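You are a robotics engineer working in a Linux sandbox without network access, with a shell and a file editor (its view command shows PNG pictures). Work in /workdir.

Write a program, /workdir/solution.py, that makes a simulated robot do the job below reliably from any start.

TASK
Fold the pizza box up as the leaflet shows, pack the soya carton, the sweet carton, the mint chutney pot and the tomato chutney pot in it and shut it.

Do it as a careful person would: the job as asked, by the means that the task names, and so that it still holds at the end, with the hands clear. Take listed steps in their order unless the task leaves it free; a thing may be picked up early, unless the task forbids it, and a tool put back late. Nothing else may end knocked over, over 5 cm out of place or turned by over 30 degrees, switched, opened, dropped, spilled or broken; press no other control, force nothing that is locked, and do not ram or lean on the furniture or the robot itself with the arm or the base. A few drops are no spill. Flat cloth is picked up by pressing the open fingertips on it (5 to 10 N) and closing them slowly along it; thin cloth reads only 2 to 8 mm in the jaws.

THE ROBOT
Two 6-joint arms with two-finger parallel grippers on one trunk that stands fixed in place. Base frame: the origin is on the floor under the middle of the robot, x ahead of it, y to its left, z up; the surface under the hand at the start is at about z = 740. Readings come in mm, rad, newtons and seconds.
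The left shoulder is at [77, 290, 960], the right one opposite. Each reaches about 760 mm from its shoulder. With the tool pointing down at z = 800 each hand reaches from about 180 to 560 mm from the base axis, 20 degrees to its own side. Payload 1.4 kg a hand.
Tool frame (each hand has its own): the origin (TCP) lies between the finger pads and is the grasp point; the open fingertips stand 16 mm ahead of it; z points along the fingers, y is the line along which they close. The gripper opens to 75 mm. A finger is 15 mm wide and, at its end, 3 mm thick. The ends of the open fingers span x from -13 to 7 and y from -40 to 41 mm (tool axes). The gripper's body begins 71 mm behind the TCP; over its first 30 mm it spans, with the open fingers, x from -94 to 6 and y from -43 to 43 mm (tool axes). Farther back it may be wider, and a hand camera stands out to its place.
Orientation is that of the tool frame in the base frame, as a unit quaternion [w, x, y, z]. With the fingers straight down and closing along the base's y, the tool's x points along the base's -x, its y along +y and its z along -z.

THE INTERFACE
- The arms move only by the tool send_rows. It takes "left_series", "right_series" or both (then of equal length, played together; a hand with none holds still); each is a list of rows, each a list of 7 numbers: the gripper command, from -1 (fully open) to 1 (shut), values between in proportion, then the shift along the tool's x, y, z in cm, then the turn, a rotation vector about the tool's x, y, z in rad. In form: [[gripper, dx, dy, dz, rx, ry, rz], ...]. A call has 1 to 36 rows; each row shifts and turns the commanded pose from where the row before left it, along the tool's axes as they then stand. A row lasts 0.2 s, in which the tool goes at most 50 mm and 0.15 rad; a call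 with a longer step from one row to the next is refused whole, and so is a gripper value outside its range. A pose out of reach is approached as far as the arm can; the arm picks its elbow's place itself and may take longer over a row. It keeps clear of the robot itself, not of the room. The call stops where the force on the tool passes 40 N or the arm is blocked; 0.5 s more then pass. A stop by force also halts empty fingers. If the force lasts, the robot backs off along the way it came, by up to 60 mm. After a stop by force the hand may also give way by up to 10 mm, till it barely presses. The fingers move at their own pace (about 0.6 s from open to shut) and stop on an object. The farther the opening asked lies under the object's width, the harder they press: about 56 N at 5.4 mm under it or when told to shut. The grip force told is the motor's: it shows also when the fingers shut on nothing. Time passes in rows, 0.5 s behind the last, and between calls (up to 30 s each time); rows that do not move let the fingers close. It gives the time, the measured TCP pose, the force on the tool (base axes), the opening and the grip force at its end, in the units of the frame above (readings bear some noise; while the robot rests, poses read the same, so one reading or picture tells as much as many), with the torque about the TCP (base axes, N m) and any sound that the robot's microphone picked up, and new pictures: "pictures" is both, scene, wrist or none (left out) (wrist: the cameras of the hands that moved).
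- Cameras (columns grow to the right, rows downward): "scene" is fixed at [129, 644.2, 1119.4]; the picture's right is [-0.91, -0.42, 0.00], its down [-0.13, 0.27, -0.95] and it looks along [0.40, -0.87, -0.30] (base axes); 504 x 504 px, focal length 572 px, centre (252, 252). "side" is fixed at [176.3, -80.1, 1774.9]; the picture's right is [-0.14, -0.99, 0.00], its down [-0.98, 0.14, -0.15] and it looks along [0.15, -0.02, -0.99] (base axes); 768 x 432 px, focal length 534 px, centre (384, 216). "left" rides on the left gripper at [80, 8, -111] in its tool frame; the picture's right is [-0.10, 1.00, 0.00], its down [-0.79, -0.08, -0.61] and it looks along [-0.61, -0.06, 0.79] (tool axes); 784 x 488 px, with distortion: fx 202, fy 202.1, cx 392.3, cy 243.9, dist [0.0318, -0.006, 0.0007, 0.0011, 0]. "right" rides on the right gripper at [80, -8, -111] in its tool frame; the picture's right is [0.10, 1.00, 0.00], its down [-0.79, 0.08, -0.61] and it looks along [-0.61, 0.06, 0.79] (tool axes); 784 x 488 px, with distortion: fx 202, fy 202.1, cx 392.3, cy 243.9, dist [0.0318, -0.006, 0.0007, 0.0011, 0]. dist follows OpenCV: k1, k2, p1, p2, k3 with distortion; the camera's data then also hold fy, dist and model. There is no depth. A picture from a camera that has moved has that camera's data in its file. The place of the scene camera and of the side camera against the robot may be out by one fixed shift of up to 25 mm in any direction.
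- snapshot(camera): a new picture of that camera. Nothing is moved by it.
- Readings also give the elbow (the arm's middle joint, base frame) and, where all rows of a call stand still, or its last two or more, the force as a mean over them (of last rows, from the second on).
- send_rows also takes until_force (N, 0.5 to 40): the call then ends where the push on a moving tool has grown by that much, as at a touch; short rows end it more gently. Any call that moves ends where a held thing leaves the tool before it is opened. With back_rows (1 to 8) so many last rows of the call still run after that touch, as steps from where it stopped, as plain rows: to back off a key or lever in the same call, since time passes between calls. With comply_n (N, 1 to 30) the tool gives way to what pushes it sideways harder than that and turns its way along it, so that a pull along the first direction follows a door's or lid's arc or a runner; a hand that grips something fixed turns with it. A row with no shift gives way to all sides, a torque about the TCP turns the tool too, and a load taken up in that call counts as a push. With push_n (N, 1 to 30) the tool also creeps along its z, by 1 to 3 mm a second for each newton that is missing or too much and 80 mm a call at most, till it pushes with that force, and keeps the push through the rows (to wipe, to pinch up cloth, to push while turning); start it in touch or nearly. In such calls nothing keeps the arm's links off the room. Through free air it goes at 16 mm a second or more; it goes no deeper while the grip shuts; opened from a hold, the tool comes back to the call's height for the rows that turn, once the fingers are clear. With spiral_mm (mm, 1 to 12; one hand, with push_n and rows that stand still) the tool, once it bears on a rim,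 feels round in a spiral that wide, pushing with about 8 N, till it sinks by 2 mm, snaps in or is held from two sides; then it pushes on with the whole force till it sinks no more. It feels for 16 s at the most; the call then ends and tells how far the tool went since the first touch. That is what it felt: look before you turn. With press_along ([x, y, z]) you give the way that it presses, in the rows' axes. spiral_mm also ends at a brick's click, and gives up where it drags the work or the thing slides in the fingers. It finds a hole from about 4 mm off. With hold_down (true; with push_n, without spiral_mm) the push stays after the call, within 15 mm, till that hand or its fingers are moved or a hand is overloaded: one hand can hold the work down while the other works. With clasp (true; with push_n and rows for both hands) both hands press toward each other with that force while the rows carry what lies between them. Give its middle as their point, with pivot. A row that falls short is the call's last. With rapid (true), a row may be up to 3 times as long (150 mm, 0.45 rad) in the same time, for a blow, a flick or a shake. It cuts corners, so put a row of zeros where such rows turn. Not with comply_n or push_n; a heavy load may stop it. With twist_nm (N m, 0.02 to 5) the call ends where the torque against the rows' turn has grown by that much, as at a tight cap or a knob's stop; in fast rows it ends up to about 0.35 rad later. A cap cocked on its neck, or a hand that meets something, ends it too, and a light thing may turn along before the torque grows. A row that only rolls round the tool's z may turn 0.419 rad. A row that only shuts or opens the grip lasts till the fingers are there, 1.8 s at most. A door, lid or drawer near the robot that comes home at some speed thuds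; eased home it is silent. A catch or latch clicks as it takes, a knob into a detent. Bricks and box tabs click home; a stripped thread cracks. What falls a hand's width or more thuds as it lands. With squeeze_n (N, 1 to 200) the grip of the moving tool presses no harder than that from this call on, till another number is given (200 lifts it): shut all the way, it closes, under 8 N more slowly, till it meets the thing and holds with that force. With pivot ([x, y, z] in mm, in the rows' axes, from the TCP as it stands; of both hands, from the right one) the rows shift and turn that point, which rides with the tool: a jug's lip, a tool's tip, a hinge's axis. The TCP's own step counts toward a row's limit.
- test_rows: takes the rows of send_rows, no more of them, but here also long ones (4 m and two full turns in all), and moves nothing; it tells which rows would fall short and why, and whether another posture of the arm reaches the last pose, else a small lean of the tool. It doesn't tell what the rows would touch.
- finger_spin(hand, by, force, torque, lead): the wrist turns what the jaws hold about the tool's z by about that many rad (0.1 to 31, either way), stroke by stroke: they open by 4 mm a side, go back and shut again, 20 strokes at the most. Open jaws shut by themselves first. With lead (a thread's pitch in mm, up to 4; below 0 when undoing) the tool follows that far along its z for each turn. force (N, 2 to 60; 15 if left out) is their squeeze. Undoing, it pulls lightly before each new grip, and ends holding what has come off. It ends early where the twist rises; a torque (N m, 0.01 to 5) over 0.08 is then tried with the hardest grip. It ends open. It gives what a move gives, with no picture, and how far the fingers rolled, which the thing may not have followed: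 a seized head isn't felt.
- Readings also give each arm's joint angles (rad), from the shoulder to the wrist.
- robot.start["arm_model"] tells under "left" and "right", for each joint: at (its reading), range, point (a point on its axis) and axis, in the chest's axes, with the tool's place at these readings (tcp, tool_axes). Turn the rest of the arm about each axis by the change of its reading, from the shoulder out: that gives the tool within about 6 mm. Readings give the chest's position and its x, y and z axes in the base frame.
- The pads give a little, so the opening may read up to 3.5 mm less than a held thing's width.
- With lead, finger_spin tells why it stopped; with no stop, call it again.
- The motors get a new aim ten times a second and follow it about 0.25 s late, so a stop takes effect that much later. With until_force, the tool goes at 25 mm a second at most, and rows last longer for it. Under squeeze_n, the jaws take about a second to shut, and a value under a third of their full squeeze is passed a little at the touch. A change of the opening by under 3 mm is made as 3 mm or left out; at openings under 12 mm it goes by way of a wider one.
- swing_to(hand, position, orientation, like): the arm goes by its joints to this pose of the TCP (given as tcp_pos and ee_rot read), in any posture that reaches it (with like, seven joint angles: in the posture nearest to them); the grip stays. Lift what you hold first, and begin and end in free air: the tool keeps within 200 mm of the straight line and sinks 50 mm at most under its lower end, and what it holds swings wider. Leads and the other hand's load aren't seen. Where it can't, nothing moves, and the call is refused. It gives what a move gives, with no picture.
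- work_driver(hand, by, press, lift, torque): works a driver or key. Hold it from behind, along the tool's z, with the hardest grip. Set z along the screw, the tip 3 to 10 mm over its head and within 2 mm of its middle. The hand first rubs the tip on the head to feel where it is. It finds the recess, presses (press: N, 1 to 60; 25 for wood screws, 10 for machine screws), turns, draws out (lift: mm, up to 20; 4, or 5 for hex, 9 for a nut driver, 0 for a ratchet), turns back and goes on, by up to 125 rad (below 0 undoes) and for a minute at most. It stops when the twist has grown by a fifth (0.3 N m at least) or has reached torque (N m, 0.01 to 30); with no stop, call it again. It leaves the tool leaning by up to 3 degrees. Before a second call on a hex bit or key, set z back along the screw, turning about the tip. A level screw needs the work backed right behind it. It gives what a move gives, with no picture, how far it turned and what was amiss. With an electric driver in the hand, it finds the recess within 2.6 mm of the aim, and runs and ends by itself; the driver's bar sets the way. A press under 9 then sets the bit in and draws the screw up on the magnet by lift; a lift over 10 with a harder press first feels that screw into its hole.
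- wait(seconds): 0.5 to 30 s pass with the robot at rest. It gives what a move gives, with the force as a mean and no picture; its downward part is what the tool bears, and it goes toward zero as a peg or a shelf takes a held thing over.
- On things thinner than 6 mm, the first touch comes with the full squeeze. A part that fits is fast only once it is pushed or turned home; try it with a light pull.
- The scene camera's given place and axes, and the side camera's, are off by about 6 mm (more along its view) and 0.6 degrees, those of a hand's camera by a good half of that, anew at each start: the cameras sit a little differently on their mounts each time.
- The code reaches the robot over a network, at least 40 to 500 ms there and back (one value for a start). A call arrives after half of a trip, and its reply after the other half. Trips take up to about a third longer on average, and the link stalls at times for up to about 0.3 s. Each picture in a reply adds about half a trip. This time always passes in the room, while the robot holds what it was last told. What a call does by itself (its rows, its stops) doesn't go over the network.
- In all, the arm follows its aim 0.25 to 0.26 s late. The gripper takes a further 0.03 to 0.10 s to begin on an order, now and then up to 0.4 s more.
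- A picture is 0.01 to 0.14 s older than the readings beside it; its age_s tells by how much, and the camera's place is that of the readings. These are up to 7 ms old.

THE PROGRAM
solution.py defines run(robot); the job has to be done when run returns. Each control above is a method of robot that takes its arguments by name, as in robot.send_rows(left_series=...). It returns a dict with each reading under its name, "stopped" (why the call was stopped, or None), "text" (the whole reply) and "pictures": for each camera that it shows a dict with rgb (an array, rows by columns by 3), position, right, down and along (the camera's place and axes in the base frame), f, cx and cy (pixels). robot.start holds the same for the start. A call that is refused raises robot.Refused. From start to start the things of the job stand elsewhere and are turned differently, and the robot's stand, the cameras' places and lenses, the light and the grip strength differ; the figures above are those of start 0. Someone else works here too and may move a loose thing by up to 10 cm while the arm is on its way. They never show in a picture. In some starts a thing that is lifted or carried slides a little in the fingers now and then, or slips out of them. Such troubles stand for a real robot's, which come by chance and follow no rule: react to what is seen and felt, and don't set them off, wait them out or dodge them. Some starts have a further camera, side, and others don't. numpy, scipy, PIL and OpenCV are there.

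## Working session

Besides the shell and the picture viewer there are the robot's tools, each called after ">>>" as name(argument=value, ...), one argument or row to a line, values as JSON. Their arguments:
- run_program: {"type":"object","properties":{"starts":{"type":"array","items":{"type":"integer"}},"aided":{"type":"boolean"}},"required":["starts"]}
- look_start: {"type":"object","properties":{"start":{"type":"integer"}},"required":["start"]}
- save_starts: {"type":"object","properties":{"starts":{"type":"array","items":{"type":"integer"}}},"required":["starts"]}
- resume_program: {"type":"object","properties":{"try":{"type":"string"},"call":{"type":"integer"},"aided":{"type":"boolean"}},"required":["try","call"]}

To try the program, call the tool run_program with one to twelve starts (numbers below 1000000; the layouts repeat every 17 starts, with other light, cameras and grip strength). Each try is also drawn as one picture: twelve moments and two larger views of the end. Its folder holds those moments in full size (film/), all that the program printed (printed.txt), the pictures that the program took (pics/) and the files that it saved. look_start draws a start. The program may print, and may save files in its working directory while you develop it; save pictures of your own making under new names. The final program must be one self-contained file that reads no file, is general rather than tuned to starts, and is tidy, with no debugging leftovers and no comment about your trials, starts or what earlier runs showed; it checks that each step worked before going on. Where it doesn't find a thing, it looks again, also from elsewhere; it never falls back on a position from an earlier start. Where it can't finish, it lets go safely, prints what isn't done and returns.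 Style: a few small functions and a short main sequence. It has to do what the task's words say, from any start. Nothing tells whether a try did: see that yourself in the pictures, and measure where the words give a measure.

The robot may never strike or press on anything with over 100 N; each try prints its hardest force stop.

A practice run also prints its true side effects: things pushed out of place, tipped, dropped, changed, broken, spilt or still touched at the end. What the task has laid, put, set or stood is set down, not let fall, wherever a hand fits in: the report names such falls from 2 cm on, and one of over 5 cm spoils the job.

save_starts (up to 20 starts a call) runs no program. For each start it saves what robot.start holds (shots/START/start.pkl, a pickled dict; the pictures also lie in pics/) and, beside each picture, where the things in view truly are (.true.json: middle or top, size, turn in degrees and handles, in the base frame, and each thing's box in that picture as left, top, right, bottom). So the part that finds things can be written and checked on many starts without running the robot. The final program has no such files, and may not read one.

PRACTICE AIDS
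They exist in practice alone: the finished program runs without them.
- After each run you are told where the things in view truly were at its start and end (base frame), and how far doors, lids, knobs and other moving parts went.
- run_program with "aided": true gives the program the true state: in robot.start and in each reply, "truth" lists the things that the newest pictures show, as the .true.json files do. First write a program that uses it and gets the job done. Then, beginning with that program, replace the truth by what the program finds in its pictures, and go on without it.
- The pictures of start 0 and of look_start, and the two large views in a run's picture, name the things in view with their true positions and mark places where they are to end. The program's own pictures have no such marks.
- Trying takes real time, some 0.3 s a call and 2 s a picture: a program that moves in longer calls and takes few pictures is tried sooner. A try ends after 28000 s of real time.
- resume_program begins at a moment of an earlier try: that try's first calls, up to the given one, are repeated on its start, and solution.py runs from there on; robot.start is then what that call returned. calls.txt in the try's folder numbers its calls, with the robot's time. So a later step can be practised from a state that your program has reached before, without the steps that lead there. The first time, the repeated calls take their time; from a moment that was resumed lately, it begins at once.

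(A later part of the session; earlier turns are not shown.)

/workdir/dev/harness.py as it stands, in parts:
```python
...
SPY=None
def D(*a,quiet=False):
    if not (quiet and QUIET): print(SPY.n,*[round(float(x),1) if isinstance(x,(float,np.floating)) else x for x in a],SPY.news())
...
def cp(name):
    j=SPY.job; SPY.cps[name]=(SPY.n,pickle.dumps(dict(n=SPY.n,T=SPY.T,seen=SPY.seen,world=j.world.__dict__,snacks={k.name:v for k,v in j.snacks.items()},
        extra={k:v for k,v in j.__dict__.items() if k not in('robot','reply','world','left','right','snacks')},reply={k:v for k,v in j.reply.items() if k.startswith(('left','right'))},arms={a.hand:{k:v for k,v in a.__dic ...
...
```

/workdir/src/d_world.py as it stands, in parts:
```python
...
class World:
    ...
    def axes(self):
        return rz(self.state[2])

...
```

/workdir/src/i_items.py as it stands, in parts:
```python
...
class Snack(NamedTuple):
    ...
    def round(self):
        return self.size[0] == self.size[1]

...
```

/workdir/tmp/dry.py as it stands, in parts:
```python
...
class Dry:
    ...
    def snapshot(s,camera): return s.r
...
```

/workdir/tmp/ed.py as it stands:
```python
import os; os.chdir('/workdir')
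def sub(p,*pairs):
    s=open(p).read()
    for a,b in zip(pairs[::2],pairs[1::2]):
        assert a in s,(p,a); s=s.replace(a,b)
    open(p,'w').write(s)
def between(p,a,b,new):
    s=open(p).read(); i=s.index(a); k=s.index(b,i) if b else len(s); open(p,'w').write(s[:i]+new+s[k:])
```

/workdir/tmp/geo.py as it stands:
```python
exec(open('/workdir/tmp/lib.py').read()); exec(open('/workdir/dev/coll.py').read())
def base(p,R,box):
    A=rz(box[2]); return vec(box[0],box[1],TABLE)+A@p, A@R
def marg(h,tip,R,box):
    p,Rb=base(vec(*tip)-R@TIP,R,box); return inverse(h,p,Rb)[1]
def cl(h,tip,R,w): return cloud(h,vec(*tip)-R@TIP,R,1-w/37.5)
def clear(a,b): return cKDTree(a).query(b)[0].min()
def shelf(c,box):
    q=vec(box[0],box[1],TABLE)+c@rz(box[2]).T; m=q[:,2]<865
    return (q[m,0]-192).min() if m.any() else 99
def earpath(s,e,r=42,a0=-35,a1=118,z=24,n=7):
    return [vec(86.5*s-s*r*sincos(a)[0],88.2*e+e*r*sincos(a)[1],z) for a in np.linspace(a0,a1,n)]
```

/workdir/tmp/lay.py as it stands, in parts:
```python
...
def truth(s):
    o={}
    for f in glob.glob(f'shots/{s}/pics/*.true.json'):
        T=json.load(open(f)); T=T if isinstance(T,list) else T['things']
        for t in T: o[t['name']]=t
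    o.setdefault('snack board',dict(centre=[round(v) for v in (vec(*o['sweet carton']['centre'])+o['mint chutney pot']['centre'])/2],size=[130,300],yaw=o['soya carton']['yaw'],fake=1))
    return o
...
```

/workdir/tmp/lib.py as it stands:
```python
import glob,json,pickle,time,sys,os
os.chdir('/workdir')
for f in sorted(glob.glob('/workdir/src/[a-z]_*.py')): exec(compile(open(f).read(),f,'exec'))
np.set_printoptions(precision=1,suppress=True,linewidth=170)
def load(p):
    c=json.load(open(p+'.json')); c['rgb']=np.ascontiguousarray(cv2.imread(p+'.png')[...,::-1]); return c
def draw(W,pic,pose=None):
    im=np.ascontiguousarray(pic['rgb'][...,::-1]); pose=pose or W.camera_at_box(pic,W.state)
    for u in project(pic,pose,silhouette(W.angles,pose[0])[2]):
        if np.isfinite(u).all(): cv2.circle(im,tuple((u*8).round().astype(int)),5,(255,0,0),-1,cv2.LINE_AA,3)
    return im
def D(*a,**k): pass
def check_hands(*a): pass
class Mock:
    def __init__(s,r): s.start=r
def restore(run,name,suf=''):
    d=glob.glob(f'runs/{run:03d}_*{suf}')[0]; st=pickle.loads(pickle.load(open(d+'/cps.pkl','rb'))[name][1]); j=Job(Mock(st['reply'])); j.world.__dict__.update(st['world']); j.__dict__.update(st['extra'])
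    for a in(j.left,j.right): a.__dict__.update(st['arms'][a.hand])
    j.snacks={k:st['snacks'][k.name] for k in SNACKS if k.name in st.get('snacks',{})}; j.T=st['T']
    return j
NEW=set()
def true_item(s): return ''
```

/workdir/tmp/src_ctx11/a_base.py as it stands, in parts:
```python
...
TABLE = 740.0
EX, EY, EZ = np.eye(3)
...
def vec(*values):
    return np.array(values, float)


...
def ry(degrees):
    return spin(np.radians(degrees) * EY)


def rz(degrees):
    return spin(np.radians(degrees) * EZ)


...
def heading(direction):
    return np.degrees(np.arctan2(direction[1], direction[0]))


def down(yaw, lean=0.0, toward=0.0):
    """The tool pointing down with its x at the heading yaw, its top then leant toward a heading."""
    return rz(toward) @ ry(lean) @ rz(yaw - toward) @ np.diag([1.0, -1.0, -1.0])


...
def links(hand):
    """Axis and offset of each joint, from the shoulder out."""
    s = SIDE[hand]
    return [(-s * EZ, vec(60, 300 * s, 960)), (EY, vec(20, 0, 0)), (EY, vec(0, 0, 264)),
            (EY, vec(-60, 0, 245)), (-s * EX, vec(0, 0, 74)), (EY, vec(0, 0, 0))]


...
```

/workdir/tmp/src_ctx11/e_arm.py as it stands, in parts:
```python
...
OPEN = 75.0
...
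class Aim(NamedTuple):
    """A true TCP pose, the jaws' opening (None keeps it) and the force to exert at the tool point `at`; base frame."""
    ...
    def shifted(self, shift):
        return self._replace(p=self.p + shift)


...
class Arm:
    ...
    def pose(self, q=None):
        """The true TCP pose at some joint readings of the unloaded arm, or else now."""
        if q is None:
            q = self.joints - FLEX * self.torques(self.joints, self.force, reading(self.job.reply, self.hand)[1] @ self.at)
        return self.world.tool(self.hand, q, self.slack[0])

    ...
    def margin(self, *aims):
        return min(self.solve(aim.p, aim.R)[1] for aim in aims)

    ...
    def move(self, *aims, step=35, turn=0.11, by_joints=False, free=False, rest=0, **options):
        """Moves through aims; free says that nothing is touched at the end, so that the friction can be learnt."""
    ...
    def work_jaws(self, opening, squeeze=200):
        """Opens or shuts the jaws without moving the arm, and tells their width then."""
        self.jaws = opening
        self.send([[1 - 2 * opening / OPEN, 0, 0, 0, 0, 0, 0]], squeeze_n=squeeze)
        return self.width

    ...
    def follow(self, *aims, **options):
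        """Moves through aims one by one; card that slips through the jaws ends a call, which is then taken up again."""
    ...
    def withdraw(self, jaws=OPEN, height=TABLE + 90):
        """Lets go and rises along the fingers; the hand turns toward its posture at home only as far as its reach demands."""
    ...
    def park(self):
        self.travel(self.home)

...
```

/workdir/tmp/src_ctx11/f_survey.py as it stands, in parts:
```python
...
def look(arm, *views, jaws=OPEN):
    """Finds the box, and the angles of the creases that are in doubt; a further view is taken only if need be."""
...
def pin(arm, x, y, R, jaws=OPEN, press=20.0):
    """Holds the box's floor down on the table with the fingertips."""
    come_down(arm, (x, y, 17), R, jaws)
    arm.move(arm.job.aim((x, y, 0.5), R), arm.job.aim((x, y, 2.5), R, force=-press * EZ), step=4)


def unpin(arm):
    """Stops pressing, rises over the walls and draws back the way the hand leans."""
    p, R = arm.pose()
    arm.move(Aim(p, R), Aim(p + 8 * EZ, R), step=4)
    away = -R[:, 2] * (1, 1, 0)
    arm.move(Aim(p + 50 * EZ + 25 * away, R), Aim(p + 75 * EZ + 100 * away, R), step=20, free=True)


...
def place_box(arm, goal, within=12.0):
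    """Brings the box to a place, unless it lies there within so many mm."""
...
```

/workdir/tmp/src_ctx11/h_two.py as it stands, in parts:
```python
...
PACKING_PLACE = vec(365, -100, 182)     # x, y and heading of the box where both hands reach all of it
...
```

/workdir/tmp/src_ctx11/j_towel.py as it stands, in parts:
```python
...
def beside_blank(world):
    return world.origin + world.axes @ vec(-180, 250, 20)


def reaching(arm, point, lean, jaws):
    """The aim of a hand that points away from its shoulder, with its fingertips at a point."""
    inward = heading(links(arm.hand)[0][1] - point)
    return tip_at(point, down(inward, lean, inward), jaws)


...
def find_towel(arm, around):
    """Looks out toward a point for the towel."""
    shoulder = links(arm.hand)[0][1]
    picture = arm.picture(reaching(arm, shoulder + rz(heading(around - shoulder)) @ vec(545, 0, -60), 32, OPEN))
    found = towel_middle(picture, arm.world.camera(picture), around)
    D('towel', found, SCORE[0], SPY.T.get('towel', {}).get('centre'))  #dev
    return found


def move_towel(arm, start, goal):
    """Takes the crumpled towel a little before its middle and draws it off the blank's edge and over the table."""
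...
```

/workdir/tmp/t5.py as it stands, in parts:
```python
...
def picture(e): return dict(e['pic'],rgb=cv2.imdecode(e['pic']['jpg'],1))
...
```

View /workdir/tmp/a.png

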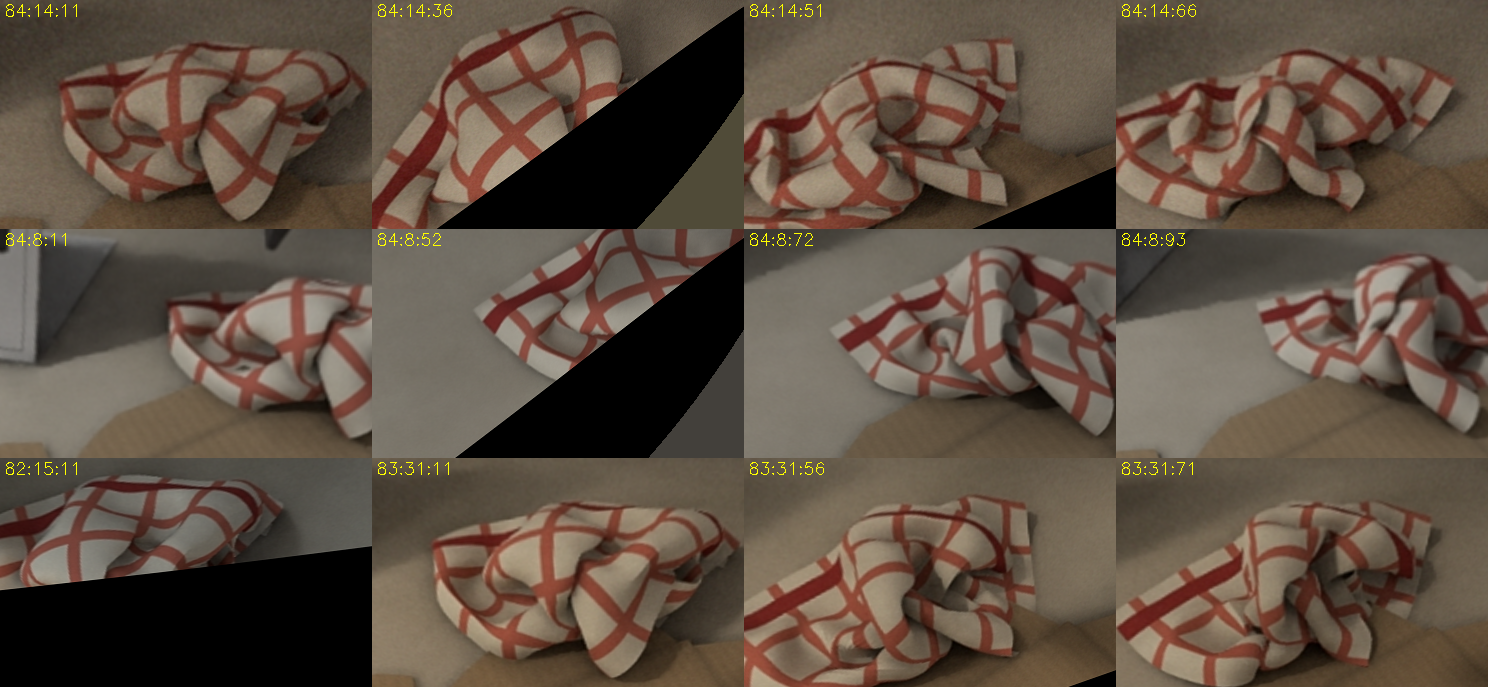

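```bash
cd /workdir && cat > tmp/tw.py <<'E'
exec(open('/workdir/tmp/lib.py').read())
np.set_printoptions(precision=0)
f=lambda v:','.join('%.0f'%x for x in v)
for d in sys.argv[1:]:
    L=pickle.load(open(glob.glob(f'/workdir/runs/*{d}')[0]+'/log.pkl','rb')); last=None; o=[]; T={}
    for e in L:
        N={t['name']:t for t in e['r'].get('truth') or []}; T.update(N)
        if 'towel' in N and 'pizza box' in T:
            t,B=T['towel'],T['pizza box']; c=vec(*t['centre']); rel=(c-B['centre'])@rz(B['yaw']); k=np.r_[c,rel]
            if last is None or np.abs(k-last).max()>14: last=k; o.append(f"{e['n']}:({f(c[:2])}) rel({f(rel[:2])}) y{B['yaw']%360:.0f}")
    print(d,*o[:int(os.environ.get('N',14))])
E
python3 tmp/tw.py 081_start15 082_start15 081_start8 081_start14 084_start14 084_start8 083_start31 083_start2 082_start16 083_start7 083_start10; python3 - <<'E'
exec(open('/workdir/tmp/lay.py').read().split("if __name__")[0])
for n in range(17):
    T=truth(n); B=T['pizza box']; t=T.get('towel'); print(n,t and t['centre'][:2],t and ((vec(*t['centre'])-B['centre'])@rz(B['yaw']))[:2].round(),[ (k,v['centre'][:2]) for k,v in T.items() if 'pizza' not in k and 'carton' not in k and 'pot' not in k and k not in('towel','snack board')])
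E
```

```text
081_start15 8:(698,-264) rel(-177,225) y192 53:(656,-266) rel(-248,361) y224 78:(656,-266) rel(-378,152) y200
082_start15 8:(698,-264) rel(-177,225) y192 18:(688,-286) rel(-199,124) y192 20:(621,-304) rel(-212,155) y188 49:(628,-302) rel(-195,161) y191 56:(625,-302) rel(-217,155) y187 65:(632,-302) rel(-196,161) y190 133:(628,-301) rel(-211,163) y188 144:(629,-301) rel(-235,163) y188 181:(629,-301) rel(-220,162) y188 228:(629,-301) rel(-211,139) y185
081_start8 11:(751,-218) rel(-105,354) y225 16:(717,-297) rel(-124,335) y225 27:(679,-407) rel(-127,330) y225
081_start14 11:(698,-264) rel(-153,283) y209 17:(624,-352) rel(-166,247) y196 25:(609,-349) rel(-171,244) y195 26:(580,-377) rel(-173,236) y189
084_start14 11:(698,-264) rel(-153,283) y209 14:(598,-386) rel(-165,247) y187 44:(655,-378) rel(-166,284) y197 45:(662,-294) rel(-166,235) y204 59:(719,-286) rel(-161,287) y214 60:(698,-263) rel(-156,256) y214 73:(635,-337) rel(-200,205) y197 261:(618,-340) rel(-198,218) y190 340:(615,-345) rel(-195,198) y186 410:(610,-325) rel(-196,258) y187 424:(567,-331) rel(-149,126) y188 426:(568,-333) rel(-150,111) y188 428:(568,-331) rel(-150,141) y188 431:(568,-330) rel(-150,78) y188
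084_start8 11:(751,-218) rel(-105,354) y225 16:(686,-354) rel(-121,341) y214 22:(606,-482) rel(-122,336) y199 40:(583,-472) rel(-121,347) y194 59:(640,-448) rel(-125,362) y202 60:(700,-310) rel(-137,325) y219 86:(742,-269) rel(-124,345) y229 87:(746,-253) rel(-125,343) y231 103:(685,-397) rel(-145,321) y213 113:(571,-489) rel(-143,322) y194 384:(555,-429) rel(-142,349) y186 409:(531,-432) rel(-138,341) y182 458:(518,-435) rel(-155,331) y177 478:(532,-437) rel(-140,343) y182
083_start31 11:(698,-264) rel(-153,283) y209 15:(599,-383) rel(-168,242) y186 50:(666,-298) rel(-162,241) y205 65:(687,-280) rel(-154,259) y212 97:(625,-405) rel(-166,247) y195 109:(575,-404) rel(-169,245) y183 119:(610,-400) rel(-163,253) y188 340:(595,-401) rel(-171,252) y186 438:(573,-356) rel(-165,285) y186 484:(592,-409) rel(-168,252) y186
083_start2 11:(648,-214) rel(-336,121) y162 32:(648,-214) rel(-243,82) y187 38:(648,-214) rel(-246,31) y182 146:(648,-214) rel(-256,97) y190 269:(648,-214) rel(-258,70) y186 345:(648,-214) rel(-277,143) y184
082_start16 8:(648,-214) rel(-311,156) y183 103:(648,-214) rel(-323,42) y174 299:(648,-214) rel(-344,27) y176
083_start7 11:(698,-414) rel(-266,125) y163 40:(698,-414) rel(-294,211) y183 325:(698,-414) rel(-293,361) y187
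083_start10 11:(648,-414) rel(-231,129) y174 18:(648,-414) rel(-226,216) y183 366:(648,-414) rel(-231,362) y188 496:(648,-414) rel(-256,355) y184
0 None None []
1 None None []
2 None None []
3 None None []
4 None None []
5 None None []
6 None None []
7 None None []
8 None None []
9 [306.0, -610.0] [-220.  204.] []
10 None None []
11 None None []
12 None None []
13 None None []
14 None None []
15 None None []
16 None None []
```

```bash
cd /workdir && python3 - <<'E'
exec(open('/workdir/tmp/ed.py').read())
between('src/e_arm.py',"    def travel(","    def withdraw(",'''    def above(self, aim, height):
        """The aim over another at a height of the TCP; the hand leans toward or from its shoulder only as far as its reach demands."""
        inward = rz(heading(links(self.hand)[0][1] - aim.p))
        ways = [aim._replace(p=vec(*aim.p[:2], height), R=inward @ ry(lean) @ inward.T @ aim.R) for lean in sorted(range(-24, 45, 4), key=abs)]
        return next((way for way in ways if self.margin(way) > 0.01), ways[0])

    def travel(self, aim, height=TABLE + 130, **options):
        """Up to a height of the TCP, over to an aim and down to it."""
        lifted = [self.above(stop, height) for stop in (Aim(*self.pose(self.meant)), aim) if stop.p[2] < height - 1]
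        self.move(*lifted, aim, by_joints=True, free=True, turn=0.14, **options)

''')
between('src/j_towel.py',"def move_towel",None,'''def move_towel(arm, start, goal, away):
    """Takes the crumpled towel a little before its middle, draws it away off the blank and lays it with its middle at a goal."""
    def hold(middle, height, jaws=None):
        return reaching(arm, middle + back * inward + height * EZ, 44, jaws)

    inward = rz(heading(links(arm.hand)[0][1] - goal)) @ EX
    for back in range(25, 70, 5):
        if arm.margin(hold(goal, 70)) > 0.06:
            break
    arm.travel(hold(start, 80, OPEN), squeeze_n=200)
    arm.move(hold(start, -4), step=12)
    D('towel grip', arm.work_jaws(0, 40), back)  #dev
    way = [hold(start + far * away, far / 8) for far in range(0, 241, 20)]
    for aim in [aim for aim in way if arm.margin(aim) > 0.05]:
        arm.follow(aim, step=10)
        D('pull', arm.pose()[0] - aim.p, vec(*arm.job.reply['right_force']), arm.width, SPY.T['towel']['centre'])  #dev
    arm.follow(hold(goal, 25), hold(goal, -2), step=15)
    D('towel there', arm.width)  #dev
    arm.work_jaws(OPEN)
    arm.move(hold(goal, 85).shifted(50 * inward), step=15, free=True)
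''')
E
cat > dev/x1.py <<'E'
def experiment(j):
    place_box(j.right, PACKING_PLACE, 25); cp('a')
    found=find_towel(j.right, beside_blank(j.world)); cp('b')
    pin(j.left, 24, 176, down(-80, 47, -70), 0, 20)
    away=rz(heading(found-j.left.pose()[0]))@EX
    move_towel(j.right, found, j.towel, away)
    j.right.park(); unpin(j.left); j.left.park(); find_towel(j.right, j.towel); look(j.right)
E
./mk x1 84:s0:14 84:s0:8
```

```text
084_start14 35
084_start8 51
```

>>> resume_program(
  try="084_start14",
  call=35,
  aided=true,
)

```text
start 14: the program ran to its end; ended at 205 s after 35 calls; force stops 0; side effects: checked towel was pushed out of place; picture: runs/085_start14/film.png
truly, at the start (base frame, mm): pizza box middle [427.0, -91.0, 742.0], turned -151.0 degrees; soya carton middle [456.0, 227.0, 764.0], turned -108.0 degrees; pizza box inside top [427.0, -92.0, 743.0], turned -151.0 degrees; sweet carton middle [531.0, 202.0, 760.0], turned -108.0 degrees; mint chutney pot middle [310.0, 275.0, 763.0], turned -108.0 degrees; tomato chutney pot middle [382.0, 252.0, 763.0], turned -108.0 degrees; pizza box right front ear middle [272.0, -43.0, 742.0], turned to 0.0 degrees (shut 90.0, open 0.0); snack board middle [420.0, 239.0, 744.0], turned -108.0 degrees; pizza box right side middle [329.0, -146.0, 742.0], turned to 0.1 degrees (shut 90.0, open 0.0); pizza box front wall middle [369.0, 11.0, 742.0], turned to -0.0 degrees (shut 90.0, open 0.0); pizza box wall top middle [355.0, 36.0, 742.0], turned to 0.0 degrees (shut 90.0, open 0.0); pizza box inner wall middle [342.0, 60.0, 742.0], turned to 0.0 degrees (shut 90.0, open 0.0); pizza box right back ear middle [386.0, -247.0, 742.0], turned to -0.0 degrees (shut 90.0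, open 0.0); pizza box left front ear middle [466.0, 66.0, 742.0], turned to -0.0 degrees (shut 90.0, open 0.0); pizza box back wall middle [484.0, -193.0, 742.0], turned to 0.6 degrees (shut 90.0, open 0.0); pizza box left side middle [524.0, -36.0, 742.0], turned to -0.0 degrees (shut 90.0, open 0.0)
truly, at the end (base frame, mm): pizza box middle [346.0, -84.0, 742.0], turned -161.0 degrees; soya carton middle [456.0, 227.0, 764.0], turned -108.0 degrees; pizza box inside top [347.0, -86.0, 743.0], turned -161.0 degrees; sweet carton middle [531.0, 202.0, 760.0], turned -108.0 degrees; mint chutney pot middle [310.0, 275.0, 763.0], turned -108.0 degrees; tomato chutney pot middle [382.0, 252.0, 763.0], turned -108.0 degrees; pizza box back wall middle [384.0, -195.0, 742.0], turned to 0.1 degrees (shut 90.0, open 0.0); pizza box left side middle [452.0, -49.0, 742.0], turned to 0.0 degrees (shut 90.0, open 0.0); pizza box left back ear middle [489.0, -159.0, 742.0], turned to 0.1 degrees (shut 90.0, open 0.0); pizza box right side middle [240.0, -120.0, 742.0], turned to 0.6 degrees (shut 90.0, open 0.0); pizza box front wall middle [309.0, 26.0, 742.0], turned to 0.0 degrees (shut 90.0, open 0.0); pizza box right back ear middle [278.0, -230.0, 742.0], turned to 0.0 degrees (shut 90.0, open 0.0); pizza box left front ear middle [414.0, 63.0, 742.0], turned to 0.0 degrees (shut 90.0, open 0.0); pizza box wall top middle [299.0, 53.0, 742.0], turned to -0.0 degrees (shut 90.0, open 0.0); pizza box lid middle [419.0, -301.0, 742.0], turned to 0.5 degrees (shut 90.0, open 0.0); pizza box right front ear middle [203.0, -9.0, 742.0], turned to 0.0 degrees (shut 90.0, open 0.0)
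truly, parts that move: pizza box right front ear turns from 90 (shut) to 0 (open) degrees: 0 at the start, 0 to 0 on the way, 0 at the end; pizza box right side turns from 90 (shut) to 0 (open) degrees: 0.1 at the start, 0.1 to 0.6 on the way, 0.6 at the end; pizza box front wall turns from 90 (shut) to 0 (open) degrees: -0 at the start, -0 to -0 on the way, 0 at the end; pizza box wall top turns from 90 (shut) to 0 (open) degrees: 0 at the start, 0 to 0 on the way, -0 at the end; pizza box inner wall turns from 90 (shut) to 0 (open) degrees: 0 at the start, 0 to 0 on the way, -0 at the end; pizza box right back ear turns from 90 (shut) to 0 (open) degrees: -0 at the start, -0 to -0 on the way, 0 at the end; pizza box left front ear turns from 90 (shut) to 0 (open) degrees: -0 at the start, -0 to -0 on the way, 0 at the end; pizza box back wall turns from 90 (shut) to 0 (open) degrees: 0.6 at the start, -0.1 to 0.6 on the way, 0.1 at the end
```

>>> resume_program(
  try="084_start8",
  call=51,
  aided=true,
)

```text
start 8: the program ran to its end; ended at 197 s after 20 calls; force stops 0; side effects: checked towel was pushed out of place; snack box lid is still touched; picture: runs/086_start8/film.png
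truly, at the start (base frame, mm): pizza box middle [426.0, -42.0, 742.0], turned -135.0 degrees; soya carton middle [509.0, 363.0, 764.0], turned -18.0 degrees; pizza box inside top [427.0, -44.0, 743.0], turned -135.0 degrees; sweet carton middle [534.0, 438.0, 760.0], turned -18.0 degrees; mint chutney pot middle [461.0, 218.0, 763.0], turned -19.0 degrees; tomato chutney pot middle [484.0, 289.0, 763.0], turned -18.0 degrees; pizza box right front ear middle [264.0, -39.0, 742.0], turned to 0.0 degrees (shut 90.0, open 0.0); pizza box front wall middle [343.0, 40.0, 742.0], turned to 0.0 degrees (shut 90.0, open 0.0); pizza box wall top middle [323.0, 60.0, 742.0], turned to 0.0 degrees (shut 90.0, open 0.0); pizza box inner wall middle [303.0, 80.0, 742.0], turned to 0.0 degrees (shut 90.0, open 0.0); pizza box right side middle [347.0, -122.0, 741.0], turned to 0.0 degrees (shut 90.0, open 0.0); pizza box left front ear middle [421.0, 119.0, 742.0], turned to 0.0 degrees (shut 90.0, open 0.0); pizza box left side middle [504.0, 37.0, 742.0], turned to -0.0 degrees (shut 90.0, open 0.0); pizza box right back ear middle [429.0, -203.0, 742.0], turned to 0.1 degrees (shut 90.0, open 0.0); snack board middle [497.0, 327.0, 744.0], turned -18.0 degrees; pizza box back wall middle [508.0, -125.0, 742.0], turned to 0.1 degrees (shut 90.0, open 0.0)
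truly, at the end (base frame, mm): pizza box middle [365.0, -92.0, 742.0], turned -168.0 degrees; soya carton middle [509.0, 363.0, 764.0], turned -18.0 degrees; pizza box inside top [365.0, -94.0, 743.0], turned -168.0 degrees; sweet carton middle [534.0, 438.0, 760.0], turned -18.0 degrees; mint chutney pot middle [461.0, 218.0, 763.0], turned -19.0 degrees; tomato chutney pot middle [484.0, 289.0, 763.0], turned -18.0 degrees; pizza box back wall middle [388.0, -207.0, 741.0], turned to -0.0 degrees (shut 90.0, open 0.0); pizza box lid middle [411.0, -316.0, 741.0], turned to 0.0 degrees (shut 90.0, open 0.0); pizza box right back ear middle [279.0, -229.0, 742.0], turned to 0.3 degrees (shut 90.0, open 0.0); pizza box right lid wing middle [312.0, -340.0, 742.0], turned to 0.1 degrees (shut 90.0, open 0.0); pizza box left lid wing middle [511.0, -299.0, 742.0], turned to 1.4 degrees (shut 90.0, open 0.0); pizza box left back ear middle [497.0, -184.0, 742.0], turned to 1.1 degrees (shut 90.0, open 0.0); pizza box lid flap middle [432.0, -421.0, 742.0], turned to 1.0 degrees (shut 90.0, open 0.0); pizza box right side middle [256.0, -115.0, 742.0], turned to 0.0 degrees (shut 90.0, open 0.0); towel middle [537.0, -428.0, 758.0], its own corners [[567.0, -479.0, 743.0], [497.0, -530.0, 741.0], [490.0, -516.0, 746.0], [638.0, -331.0, 741.0]], 24% lying open; pizza box left side middle [474.0, -70.0, 742.0], turned to -0.0 degrees (shut 90.0, open 0.0)
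truly, parts that move: pizza box right front ear turns from 90 (shut) to 0 (open) degrees: 0 at the start, 0 to 0 on the way, 0 at the end; pizza box front wall turns from 90 (shut) to 0 (open) degrees: 0 at the start, 0 to 0 on the way, -0 at the end; pizza box wall top turns from 90 (shut) to 0 (open) degrees: 0 at the start, 0 to 0 on the way, 0 at the end; pizza box inner wall turns from 90 (shut) to 0 (open) degrees: 0 at the start, 0 to 0 on the way, 0 at the end; pizza box right side turns from 90 (shut) to 0 (open) degrees: 0 at the start, 0 to 0 on the way, 0 at the end; pizza box left front ear turns from 90 (shut) to 0 (open) degrees: 0 at the start, 0 to 0 on the way, 0 at the end; pizza box left side turns from 90 (shut) to 0 (open) degrees: -0 at the start, -0.3 to -0 on the way, -0 at the end; pizza box right back ear turns from 90 (shut) to 0 (open) degrees: 0.1 at the start, 0 to 0.3 on the way, 0.3 at the end
```

```bash
cd /workdir && W=150 ./sm 85; W=150 ./sm 86; python3 tmp/tw.py 085_start14 086_start8; cat > tmp/last.py <<'E'
# last.py cols scale run_start:hand:index ...
import sys,glob,os,cv2,numpy as np
cols,k=int(sys.argv[1]),float(sys.argv[2]); I=[]
for a in sys.argv[3:]:
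    run,s,h,n=a.split(':'); fs=sorted(glob.glob(f'/workdir/runs/{int(run):03d}_start{s}/pics/*_{h}*.png'),key=lambda f:int(os.path.basename(f).split('_')[0])); im=cv2.imread(fs[int(n)]); w=im.shape[1]
    im=cv2.resize(im[:,max(0,w//2-292):w//2+292],(int(584*k),int(488*k)),interpolation=cv2.INTER_AREA); cv2.putText(im,a,(4,16),0,.55,(0,255,255),1); I.append(im)
while len(I)%cols: I.append(I[0]*0)
cv2.imwrite('/workdir/tmp/a.png',np.vstack([np.hstack(I[i:i+cols]) for i in range(0,len(I),cols)]))
E
python3 tmp/last.py 3 .8 85:14:r:-2 85:14:r:-1 86:8:r:-1
```

```text
085_start14
42 L @371,-91,183|43 towel [570 -351 760] 1128 [555.0, -357.0, 761]|51 towel grip 4 25 w-=2|52 pull [-2 -0 -3] [0 0 -1] 4 [554.0, -356.0, 757]|53 pull [-7 0 -7] [-5 1 1] 4 [561.0, -359.0, 756]|54 pull [-20 4 -14] [-8 2 3] 4 [563.0, -360.0, 755] w-=4|55 pull [-33 8 -18] [-11 2 5] 4 [566.0, -360.0, 754] w-=5|56 pull [-42 13 -22] [-15 3 7] 4 [573.0, -361.0, 754] @371,-91,185|57 pull [-29 7 -23] [-10 2 2] 4 [598.0, -368.0, 753] w-=2 @374,-93,186|58 pull [-28 6 -24] [-10 1 0] 3 [616.0, -371.0, 753]|59 pull [-38 9 -28] [-13 2 2] 3 [623.0, -374.0, 752] @369,-91,188|60 pull [-44 12 -31] [-18 3 3] 3 [636.0, -375.0, 752] @363,-89,192|62 towel there 3 @346,-85,199|69 towel [614 -282 760] 3361 [632.0, -269.0, 752]|70 L|70 end t=205|

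086_start8
57 L|65 L|66 towel None 560 [537.0, -428.0, 758]|EXC TypeError("unsupported operand type(s) for -: 'NoneType' and 'float'") ['experiment:1839']|71 end t=197 flap=1 w-=1|
085_start14 0:(598,-385) rel(-165,246) y187 39:(556,-358) rel(-170,274) y183 56:(573,-361) rel(-178,287) y185 57:(598,-368) rel(-194,297) y186 58:(616,-371) rel(-207,307) y187 60:(636,-375) rel(-208,337) y192 61:(632,-270) rel(-214,264) y198
086_start8 0:(583,-472) rel(-121,347) y194 54:(502,-439) rel(-121,345) y188 66:(537,-428) rel(-98,364) y192
```

View /workdir/tmp/a.png

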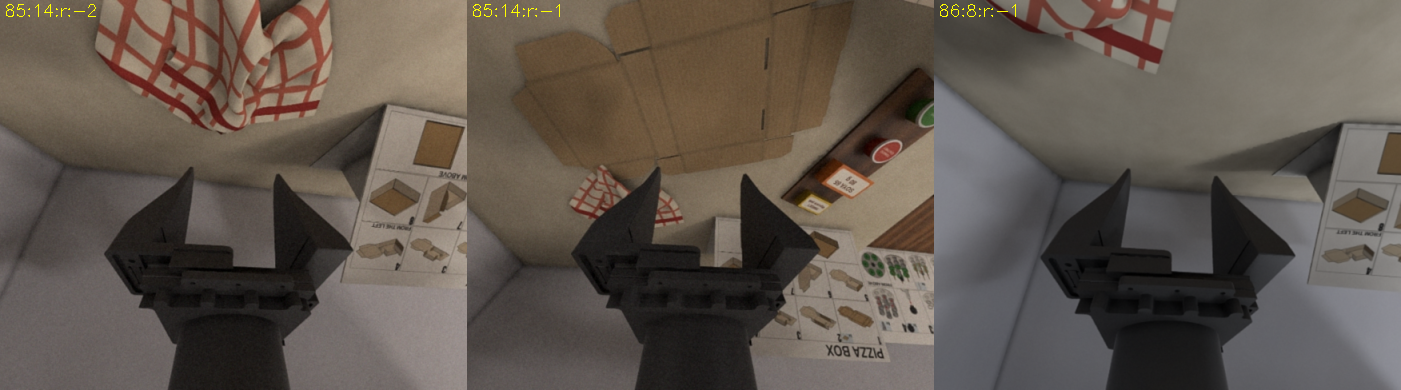

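```bash
cd /workdir && python3 - <<'E'
exec(open('/workdir/tmp/ed.py').read())
sub('src/j_towel.py',"    picture = arm.picture(reaching(arm, shoulder + rz(heading(around - shoulder)) @ vec(545, 0, -60), 32, OPEN))",
"    far = min(np.linalg.norm((around - shoulder)[:2]) - 50, 545)\n    picture = arm.picture(reaching(arm, shoulder + rz(heading(around - shoulder)) @ vec(far, 0, -60), np.interp(far, (400, 545), (14, 32)), OPEN))")
E
cat > dev/x1.py <<'E'
def snap(*c):
    for k in c: SPY.snapshot(camera=k)
def experiment(j):
    found=find_towel(j.right, beside_blank(j.world))
    pin(j.left, -20, 165, down(-80, 47, -70), 0, 25); cp('c')
    arm=j.right; away=rz(heading(found-j.left.pose()[0]))@EX
    hold=lambda p,jaws=None: reaching(arm,p,25,jaws)
    g=found-25*away
    arm.travel(hold(g+80*EZ,OPEN),squeeze_n=200); arm.move(hold(g-10*EZ),step=12); D('grip',arm.work_jaws(0,200))
    for h in range(30,200,25):
        a=hold(g+h*EZ)
        if arm.margin(a)<0.02: break
        arm.follow(a,step=10); D('pull',h, arm.pose()[0] - a.p, vec(*arm.job.reply['right_force']), arm.width, SPY.T['towel']['centre'])
        if h in(55,105,155): snap('left','right')
E
./mk x1 85:a 86:a
```

```text
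085_start14 42
086_start8 65
```

>>> resume_program(
  try="085_start14",
  call=42,
  aided=true,
)

```text
start 14: the program ran to its end; ended at 171 s after 21 calls; force stops 0; side effects: checked towel was pushed out of place; snack box lid is still touched; checked towel is still touched; picture: runs/087_start14/film.png
truly, at the start (base frame, mm): pizza box middle [427.0, -91.0, 742.0], turned -151.0 degrees; soya carton middle [456.0, 227.0, 764.0], turned -108.0 degrees; pizza box inside top [427.0, -92.0, 743.0], turned -151.0 degrees; sweet carton middle [531.0, 202.0, 760.0], turned -108.0 degrees; mint chutney pot middle [310.0, 275.0, 763.0], turned -108.0 degrees; tomato chutney pot middle [382.0, 252.0, 763.0], turned -108.0 degrees; pizza box right front ear middle [272.0, -43.0, 742.0], turned to 0.0 degrees (shut 90.0, open 0.0); snack board middle [420.0, 239.0, 744.0], turned -108.0 degrees; pizza box right side middle [329.0, -146.0, 742.0], turned to 0.1 degrees (shut 90.0, open 0.0); pizza box front wall middle [369.0, 11.0, 742.0], turned to -0.0 degrees (shut 90.0, open 0.0); pizza box wall top middle [355.0, 36.0, 742.0], turned to 0.0 degrees (shut 90.0, open 0.0); pizza box inner wall middle [342.0, 60.0, 742.0], turned to 0.0 degrees (shut 90.0, open 0.0); pizza box right back ear middle [386.0, -247.0, 742.0], turned to -0.0 degrees (shut 90.0, open 0.0); pizza box left front ear middle [466.0, 66.0, 742.0], turned to -0.0 degrees (shut 90.0, open 0.0); pizza box back wall middle [484.0, -193.0, 742.0], turned to 0.6 degrees (shut 90.0, open 0.0); pizza box left side middle [524.0, -36.0, 742.0], turned to -0.0 degrees (shut 90.0, open 0.0)
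truly, at the end (base frame, mm): pizza box middle [372.0, -92.0, 741.0], turned -177.0 degrees; soya carton middle [456.0, 227.0, 764.0], turned -108.0 degrees; pizza box inside top [372.0, -94.0, 743.0], turned -177.0 degrees; sweet carton middle [531.0, 202.0, 760.0], turned -108.0 degrees; mint chutney pot middle [310.0, 275.0, 763.0], turned -108.0 degrees; tomato chutney pot middle [382.0, 252.0, 763.0], turned -108.0 degrees; pizza box back wall middle [378.0, -209.0, 741.0], turned to -0.1 degrees (shut 90.0, open 0.0); pizza box lid middle [382.0, -295.0, 803.0], turned to 45.0 degrees (shut 90.0, open 0.0); towel middle [528.0, -336.0, 861.0], its own corners [[604.0, -314.0, 781.0], [509.0, -393.0, 741.0], [520.0, -372.0, 818.0], [566.0, -284.0, 787.0]], 14% lying open; pizza box left back ear middle [489.0, -202.0, 742.0], turned to 0.0 degrees (shut 90.0, open 0.0); pizza box left lid wing middle [484.0, -291.0, 806.0], turned to 4.7 degrees (shut 90.0, open 0.0); pizza box lid flap middle [386.0, -370.0, 878.0], turned to -0.0 degrees (shut 90.0, open 0.0); pizza box right lid wing middle [281.0, -302.0, 805.0], turned to 0.0 degrees (shut 90.0, open 0.0); pizza box right back ear middle [266.0, -214.0, 742.0], turned to 0.0 degrees (shut 90.0, open 0.0); pizza box left side middle [483.0, -86.0, 741.0], turned to 0.0 degrees (shut 90.0, open 0.0); pizza box right side middle [260.0, -98.0, 742.0], turned to 0.1 degrees (shut 90.0, open 0.0)
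truly, parts that move: pizza box right front ear turns from 90 (shut) to 0 (open) degrees: 0 at the start, 0 to 0 on the way, 0 at the end; pizza box right side turns from 90 (shut) to 0 (open) degrees: 0.1 at the start, 0.1 to 0.1 on the way, 0.1 at the end; pizza box front wall turns from 90 (shut) to 0 (open) degrees: -0 at the start, -0 to -0 on the way, -0 at the end; pizza box wall top turns from 90 (shut) to 0 (open) degrees: 0 at the start, 0 to 0 on the way, 0 at the end; pizza box inner wall turns from 90 (shut) to 0 (open) degrees: 0 at the start, 0 to 0 on the way, 0 at the end; pizza box right back ear turns from 90 (shut) to 0 (open) degrees: -0 at the start, -0 to -0 on the way, 0 at the end; pizza box left front ear turns from 90 (shut) to 0 (open) degrees: -0 at the start, -0 to -0 on the way, -0 at the end; pizza box back wall turns from 90 (shut) to 0 (open) degrees: 0.6 at the start, -0.1 to 0.6 on the way, -0.1 at the end
```

```bash
cd /workdir && W=150 ./sm 87; python3 tmp/last.py 3 .9 87:14:l:-3 87:14:l:-2 87:14:l:-1 87:14:r:-3 87:14:r:-2 87:14:r:-1
```

```text
087_start14
43 towel [540 -354 760] 2527 [555.0, -357.0, 761]|50 grip 7 w-=2|51 pull 30 [-7 0 -5] [-3 -0 -4] 7 [552.0, -354.0, 768]|52 pull 55 [-15 -0 -15] [-0 -1 -7] 7 [545.0, -353.0, 775] lid=2 w-=4|55 pull 80 [-17 -0 -19] [-2 -0 -7] 7 [542.0, -351.0, 789] lid=10 w-=5|56 pull 105 [-18 -0 -21] [-2 -0 -8] 7 [540.0, -348.0, 804] lid=20|59 pull 130 [-17 -0 -22] [-2 -1 -7] 7 [538.0, -344.0, 825] lid=30|60 pull 155 [-20 0 -26] [1 -0 -9] 7 [534.0, -342.0, 843] lid=38|63 pull 180 [-24 2 -30] [-5 -0 -10] 7 [528.0, -336.0, 861] lid=45|63 end t=171|
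```

View /workdir/tmp/a.png

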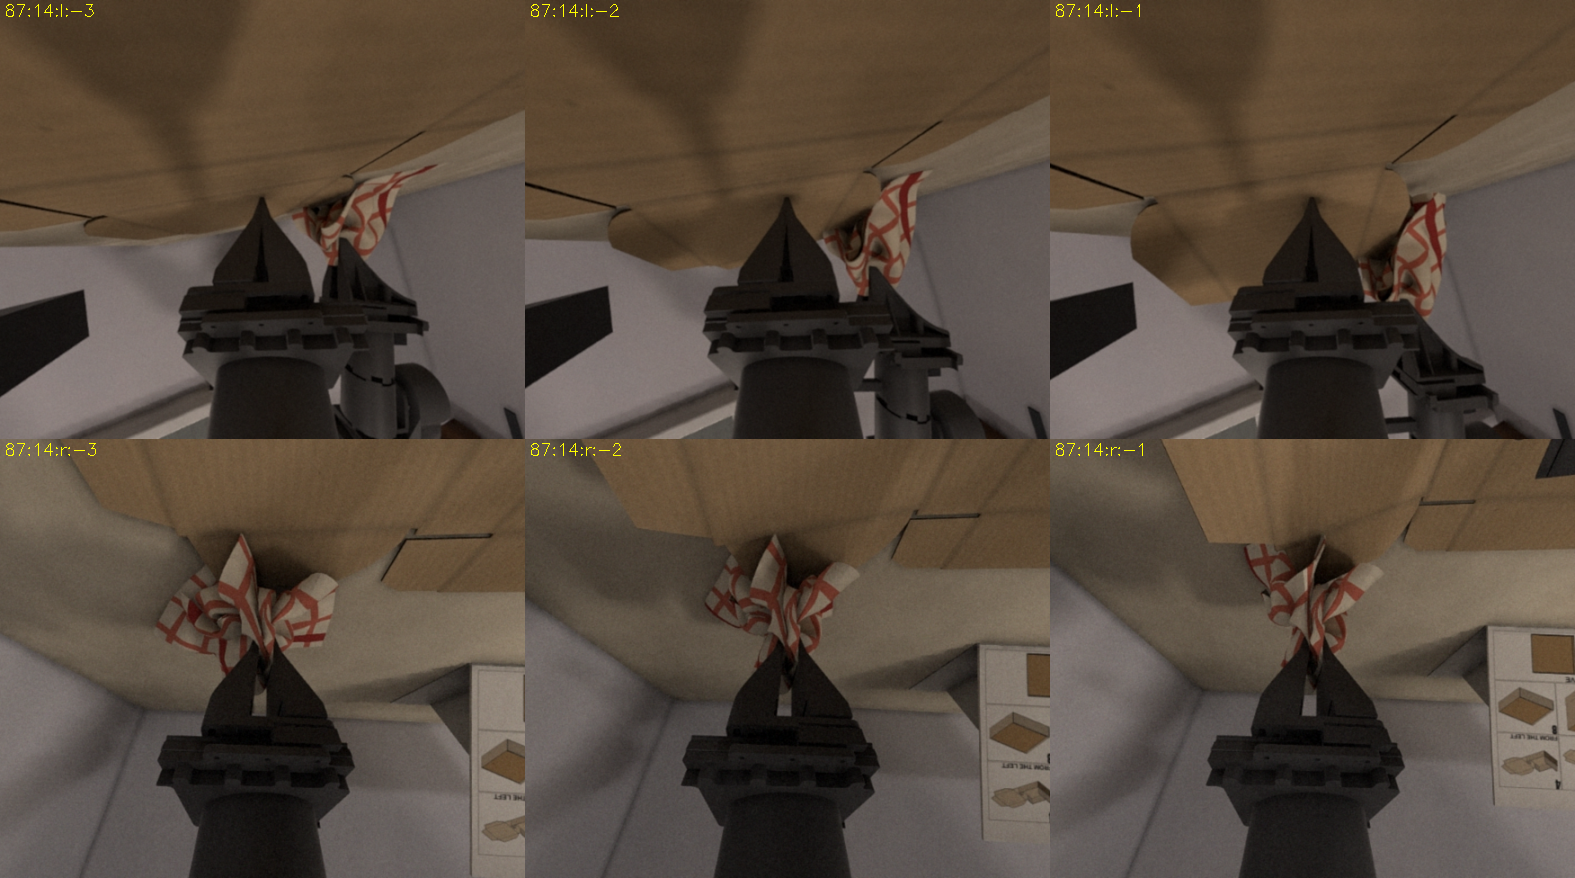

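```bash
cd /workdir && python3 - <<'E'
exec(open('/workdir/tmp/ed.py').read())
between('src/j_towel.py',"def move_towel",None,'''def move_towel(arm, start, goal, by=()):
    """Takes the crumpled towel a little before its middle, draws it by some points and lays it with its middle at a goal."""
    def hold(middle, height, jaws=None):
        point = middle + back * inward + height * EZ
        return reaching(arm, point, np.interp(np.linalg.norm((point - shoulder)[:2]), (470, 600), (25, 44)), jaws)

    shoulder = links(arm.hand)[0][1]
    inward = rz(heading(shoulder - goal)) @ EX
    for back in range(25, 70, 5):
        if arm.margin(hold(goal, 70)) > 0.06:
            break
    arm.travel(hold(start, 80, OPEN), squeeze_n=200)
    arm.move(hold(start, -6), step=12)
    D('towel grip', arm.work_jaws(0, 40), back)  #dev
    for aim in [hold(point, 10) for point in by]:
        arm.follow(aim, step=10)
        D('pull', arm.point(), arm.pose()[0] - aim.p, vec(*arm.job.reply['right_force']), arm.width, SPY.T['towel']['centre'])  #dev
    arm.follow(hold(goal, 45), hold(goal, 0), step=15)
    D('towel there', arm.width)  #dev
    arm.work_jaws(OPEN)
    arm.move(hold(goal, 85).shifted(50 * inward), step=15, free=True)
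''')
E
cat > dev/x1.py <<'E'
def experiment(j):
    W=j.world; found=find_towel(j.right, beside_blank(j.world))
    pin(j.left, -30, 20, down(-60, 42, -60)); cp('c')
    end=W.origin+W.axes@vec(-140,470,20)
    move_towel(j.right, found, j.towel, np.linspace(found,end,7))
    j.right.park(); unpin(j.left); j.left.park(); find_towel(j.right, j.towel); look(j.right)
E
./mk x1 85:a 86:a
```

```text
085_start14 42
086_start8 65
```

>>> resume_program(
  try="085_start14",
  call=42,
  aided=true,
)

```text
start 14: the program ran to its end; ended at 199 s after 25 calls; force stops 0; side effects: checked towel was pushed out of place; picture: runs/088_start14/film.png
truly, at the start (base frame, mm): pizza box middle [427.0, -91.0, 742.0], turned -151.0 degrees; soya carton middle [456.0, 227.0, 764.0], turned -108.0 degrees; pizza box inside top [427.0, -92.0, 743.0], turned -151.0 degrees; sweet carton middle [531.0, 202.0, 760.0], turned -108.0 degrees; mint chutney pot middle [310.0, 275.0, 763.0], turned -108.0 degrees; tomato chutney pot middle [382.0, 252.0, 763.0], turned -108.0 degrees; pizza box right front ear middle [272.0, -43.0, 742.0], turned to 0.0 degrees (shut 90.0, open 0.0); snack board middle [420.0, 239.0, 744.0], turned -108.0 degrees; pizza box right side middle [329.0, -146.0, 742.0], turned to 0.1 degrees (shut 90.0, open 0.0); pizza box front wall middle [369.0, 11.0, 742.0], turned to -0.0 degrees (shut 90.0, open 0.0); pizza box wall top middle [355.0, 36.0, 742.0], turned to 0.0 degrees (shut 90.0, open 0.0); pizza box inner wall middle [342.0, 60.0, 742.0], turned to 0.0 degrees (shut 90.0, open 0.0); pizza box right back ear middle [386.0, -247.0, 742.0], turned to -0.0 degrees (shut 90.0, open 0.0); pizza box left front ear middle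 [466.0, 66.0, 742.0], turned to -0.0 degrees (shut 90.0, open 0.0); pizza box back wall middle [484.0, -193.0, 742.0], turned to 0.6 degrees (shut 90.0, open 0.0); pizza box left side middle [524.0, -36.0, 742.0], turned to -0.0 degrees (shut 90.0, open 0.0)
truly, at the end (base frame, mm): pizza box middle [376.0, -90.0, 742.0], turned -169.0 degrees; soya carton middle [456.0, 227.0, 764.0], turned -108.0 degrees; pizza box inside top [376.0, -92.0, 743.0], turned -169.0 degrees; sweet carton middle [531.0, 202.0, 760.0], turned -108.0 degrees; mint chutney pot middle [310.0, 275.0, 763.0], turned -108.0 degrees; tomato chutney pot middle [382.0, 252.0, 763.0], turned -108.0 degrees; pizza box back wall middle [399.0, -205.0, 742.0], turned to 1.8 degrees (shut 90.0, open 0.0); pizza box left side middle [486.0, -69.0, 742.0], turned to 0.1 degrees (shut 90.0, open 0.0); pizza box right side middle [267.0, -112.0, 742.0], turned to 0.1 degrees (shut 90.0, open 0.0); pizza box front wall middle [353.0, 24.0, 742.0], turned to 0.2 degrees (shut 90.0, open 0.0); pizza box left back ear middle [508.0, -183.0, 742.0], turned to 0.2 degrees (shut 90.0, open 0.0); pizza box right back ear middle [289.0, -226.0, 742.0], turned to 0.0 degrees (shut 90.0, open 0.0); pizza box wall top middle [348.0, 52.0, 742.0], turned to 0.0 degrees (shut 90.0, open 0.0); pizza box left front ear middle [463.0, 47.0, 742.0], turned to 0.1 degrees (shut 90.0, open 0.0); pizza box right front ear middle [244.0, 3.0, 742.0], turned to 0.1 degrees (shut 90.0, open 0.0); pizza box inner wall middle [342.0, 79.0, 742.0], turned to -0.0 degrees (shut 90.0, open 0.0)
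truly, parts that move: pizza box right front ear turns from 90 (shut) to 0 (open) degrees: 0 at the start, 0 to 0.1 on the way, 0.1 at the end; pizza box right side turns from 90 (shut) to 0 (open) degrees: 0.1 at the start, 0.1 to 0.1 on the way, 0.1 at the end; pizza box front wall turns from 90 (shut) to 0 (open) degrees: -0 at the start, -0 to 0.2 on the way, 0.2 at the end; pizza box wall top turns from 90 (shut) to 0 (open) degrees: 0 at the start, 0 to 0 on the way, 0 at the end; pizza box inner wall turns from 90 (shut) to 0 (open) degrees: 0 at the start, 0 to 0 on the way, -0 at the end; pizza box right back ear turns from 90 (shut) to 0 (open) degrees: -0 at the start, -0 to -0 on the way, 0 at the end; pizza box left front ear turns from 90 (shut) to 0 (open) degrees: -0 at the start, -0 to 0.1 on the way, 0.1 at the end; pizza box back wall turns from 90 (shut) to 0 (open) degrees: 0.6 at the start, 0.4 to 8.4 on the way, 1.8 at the end
```

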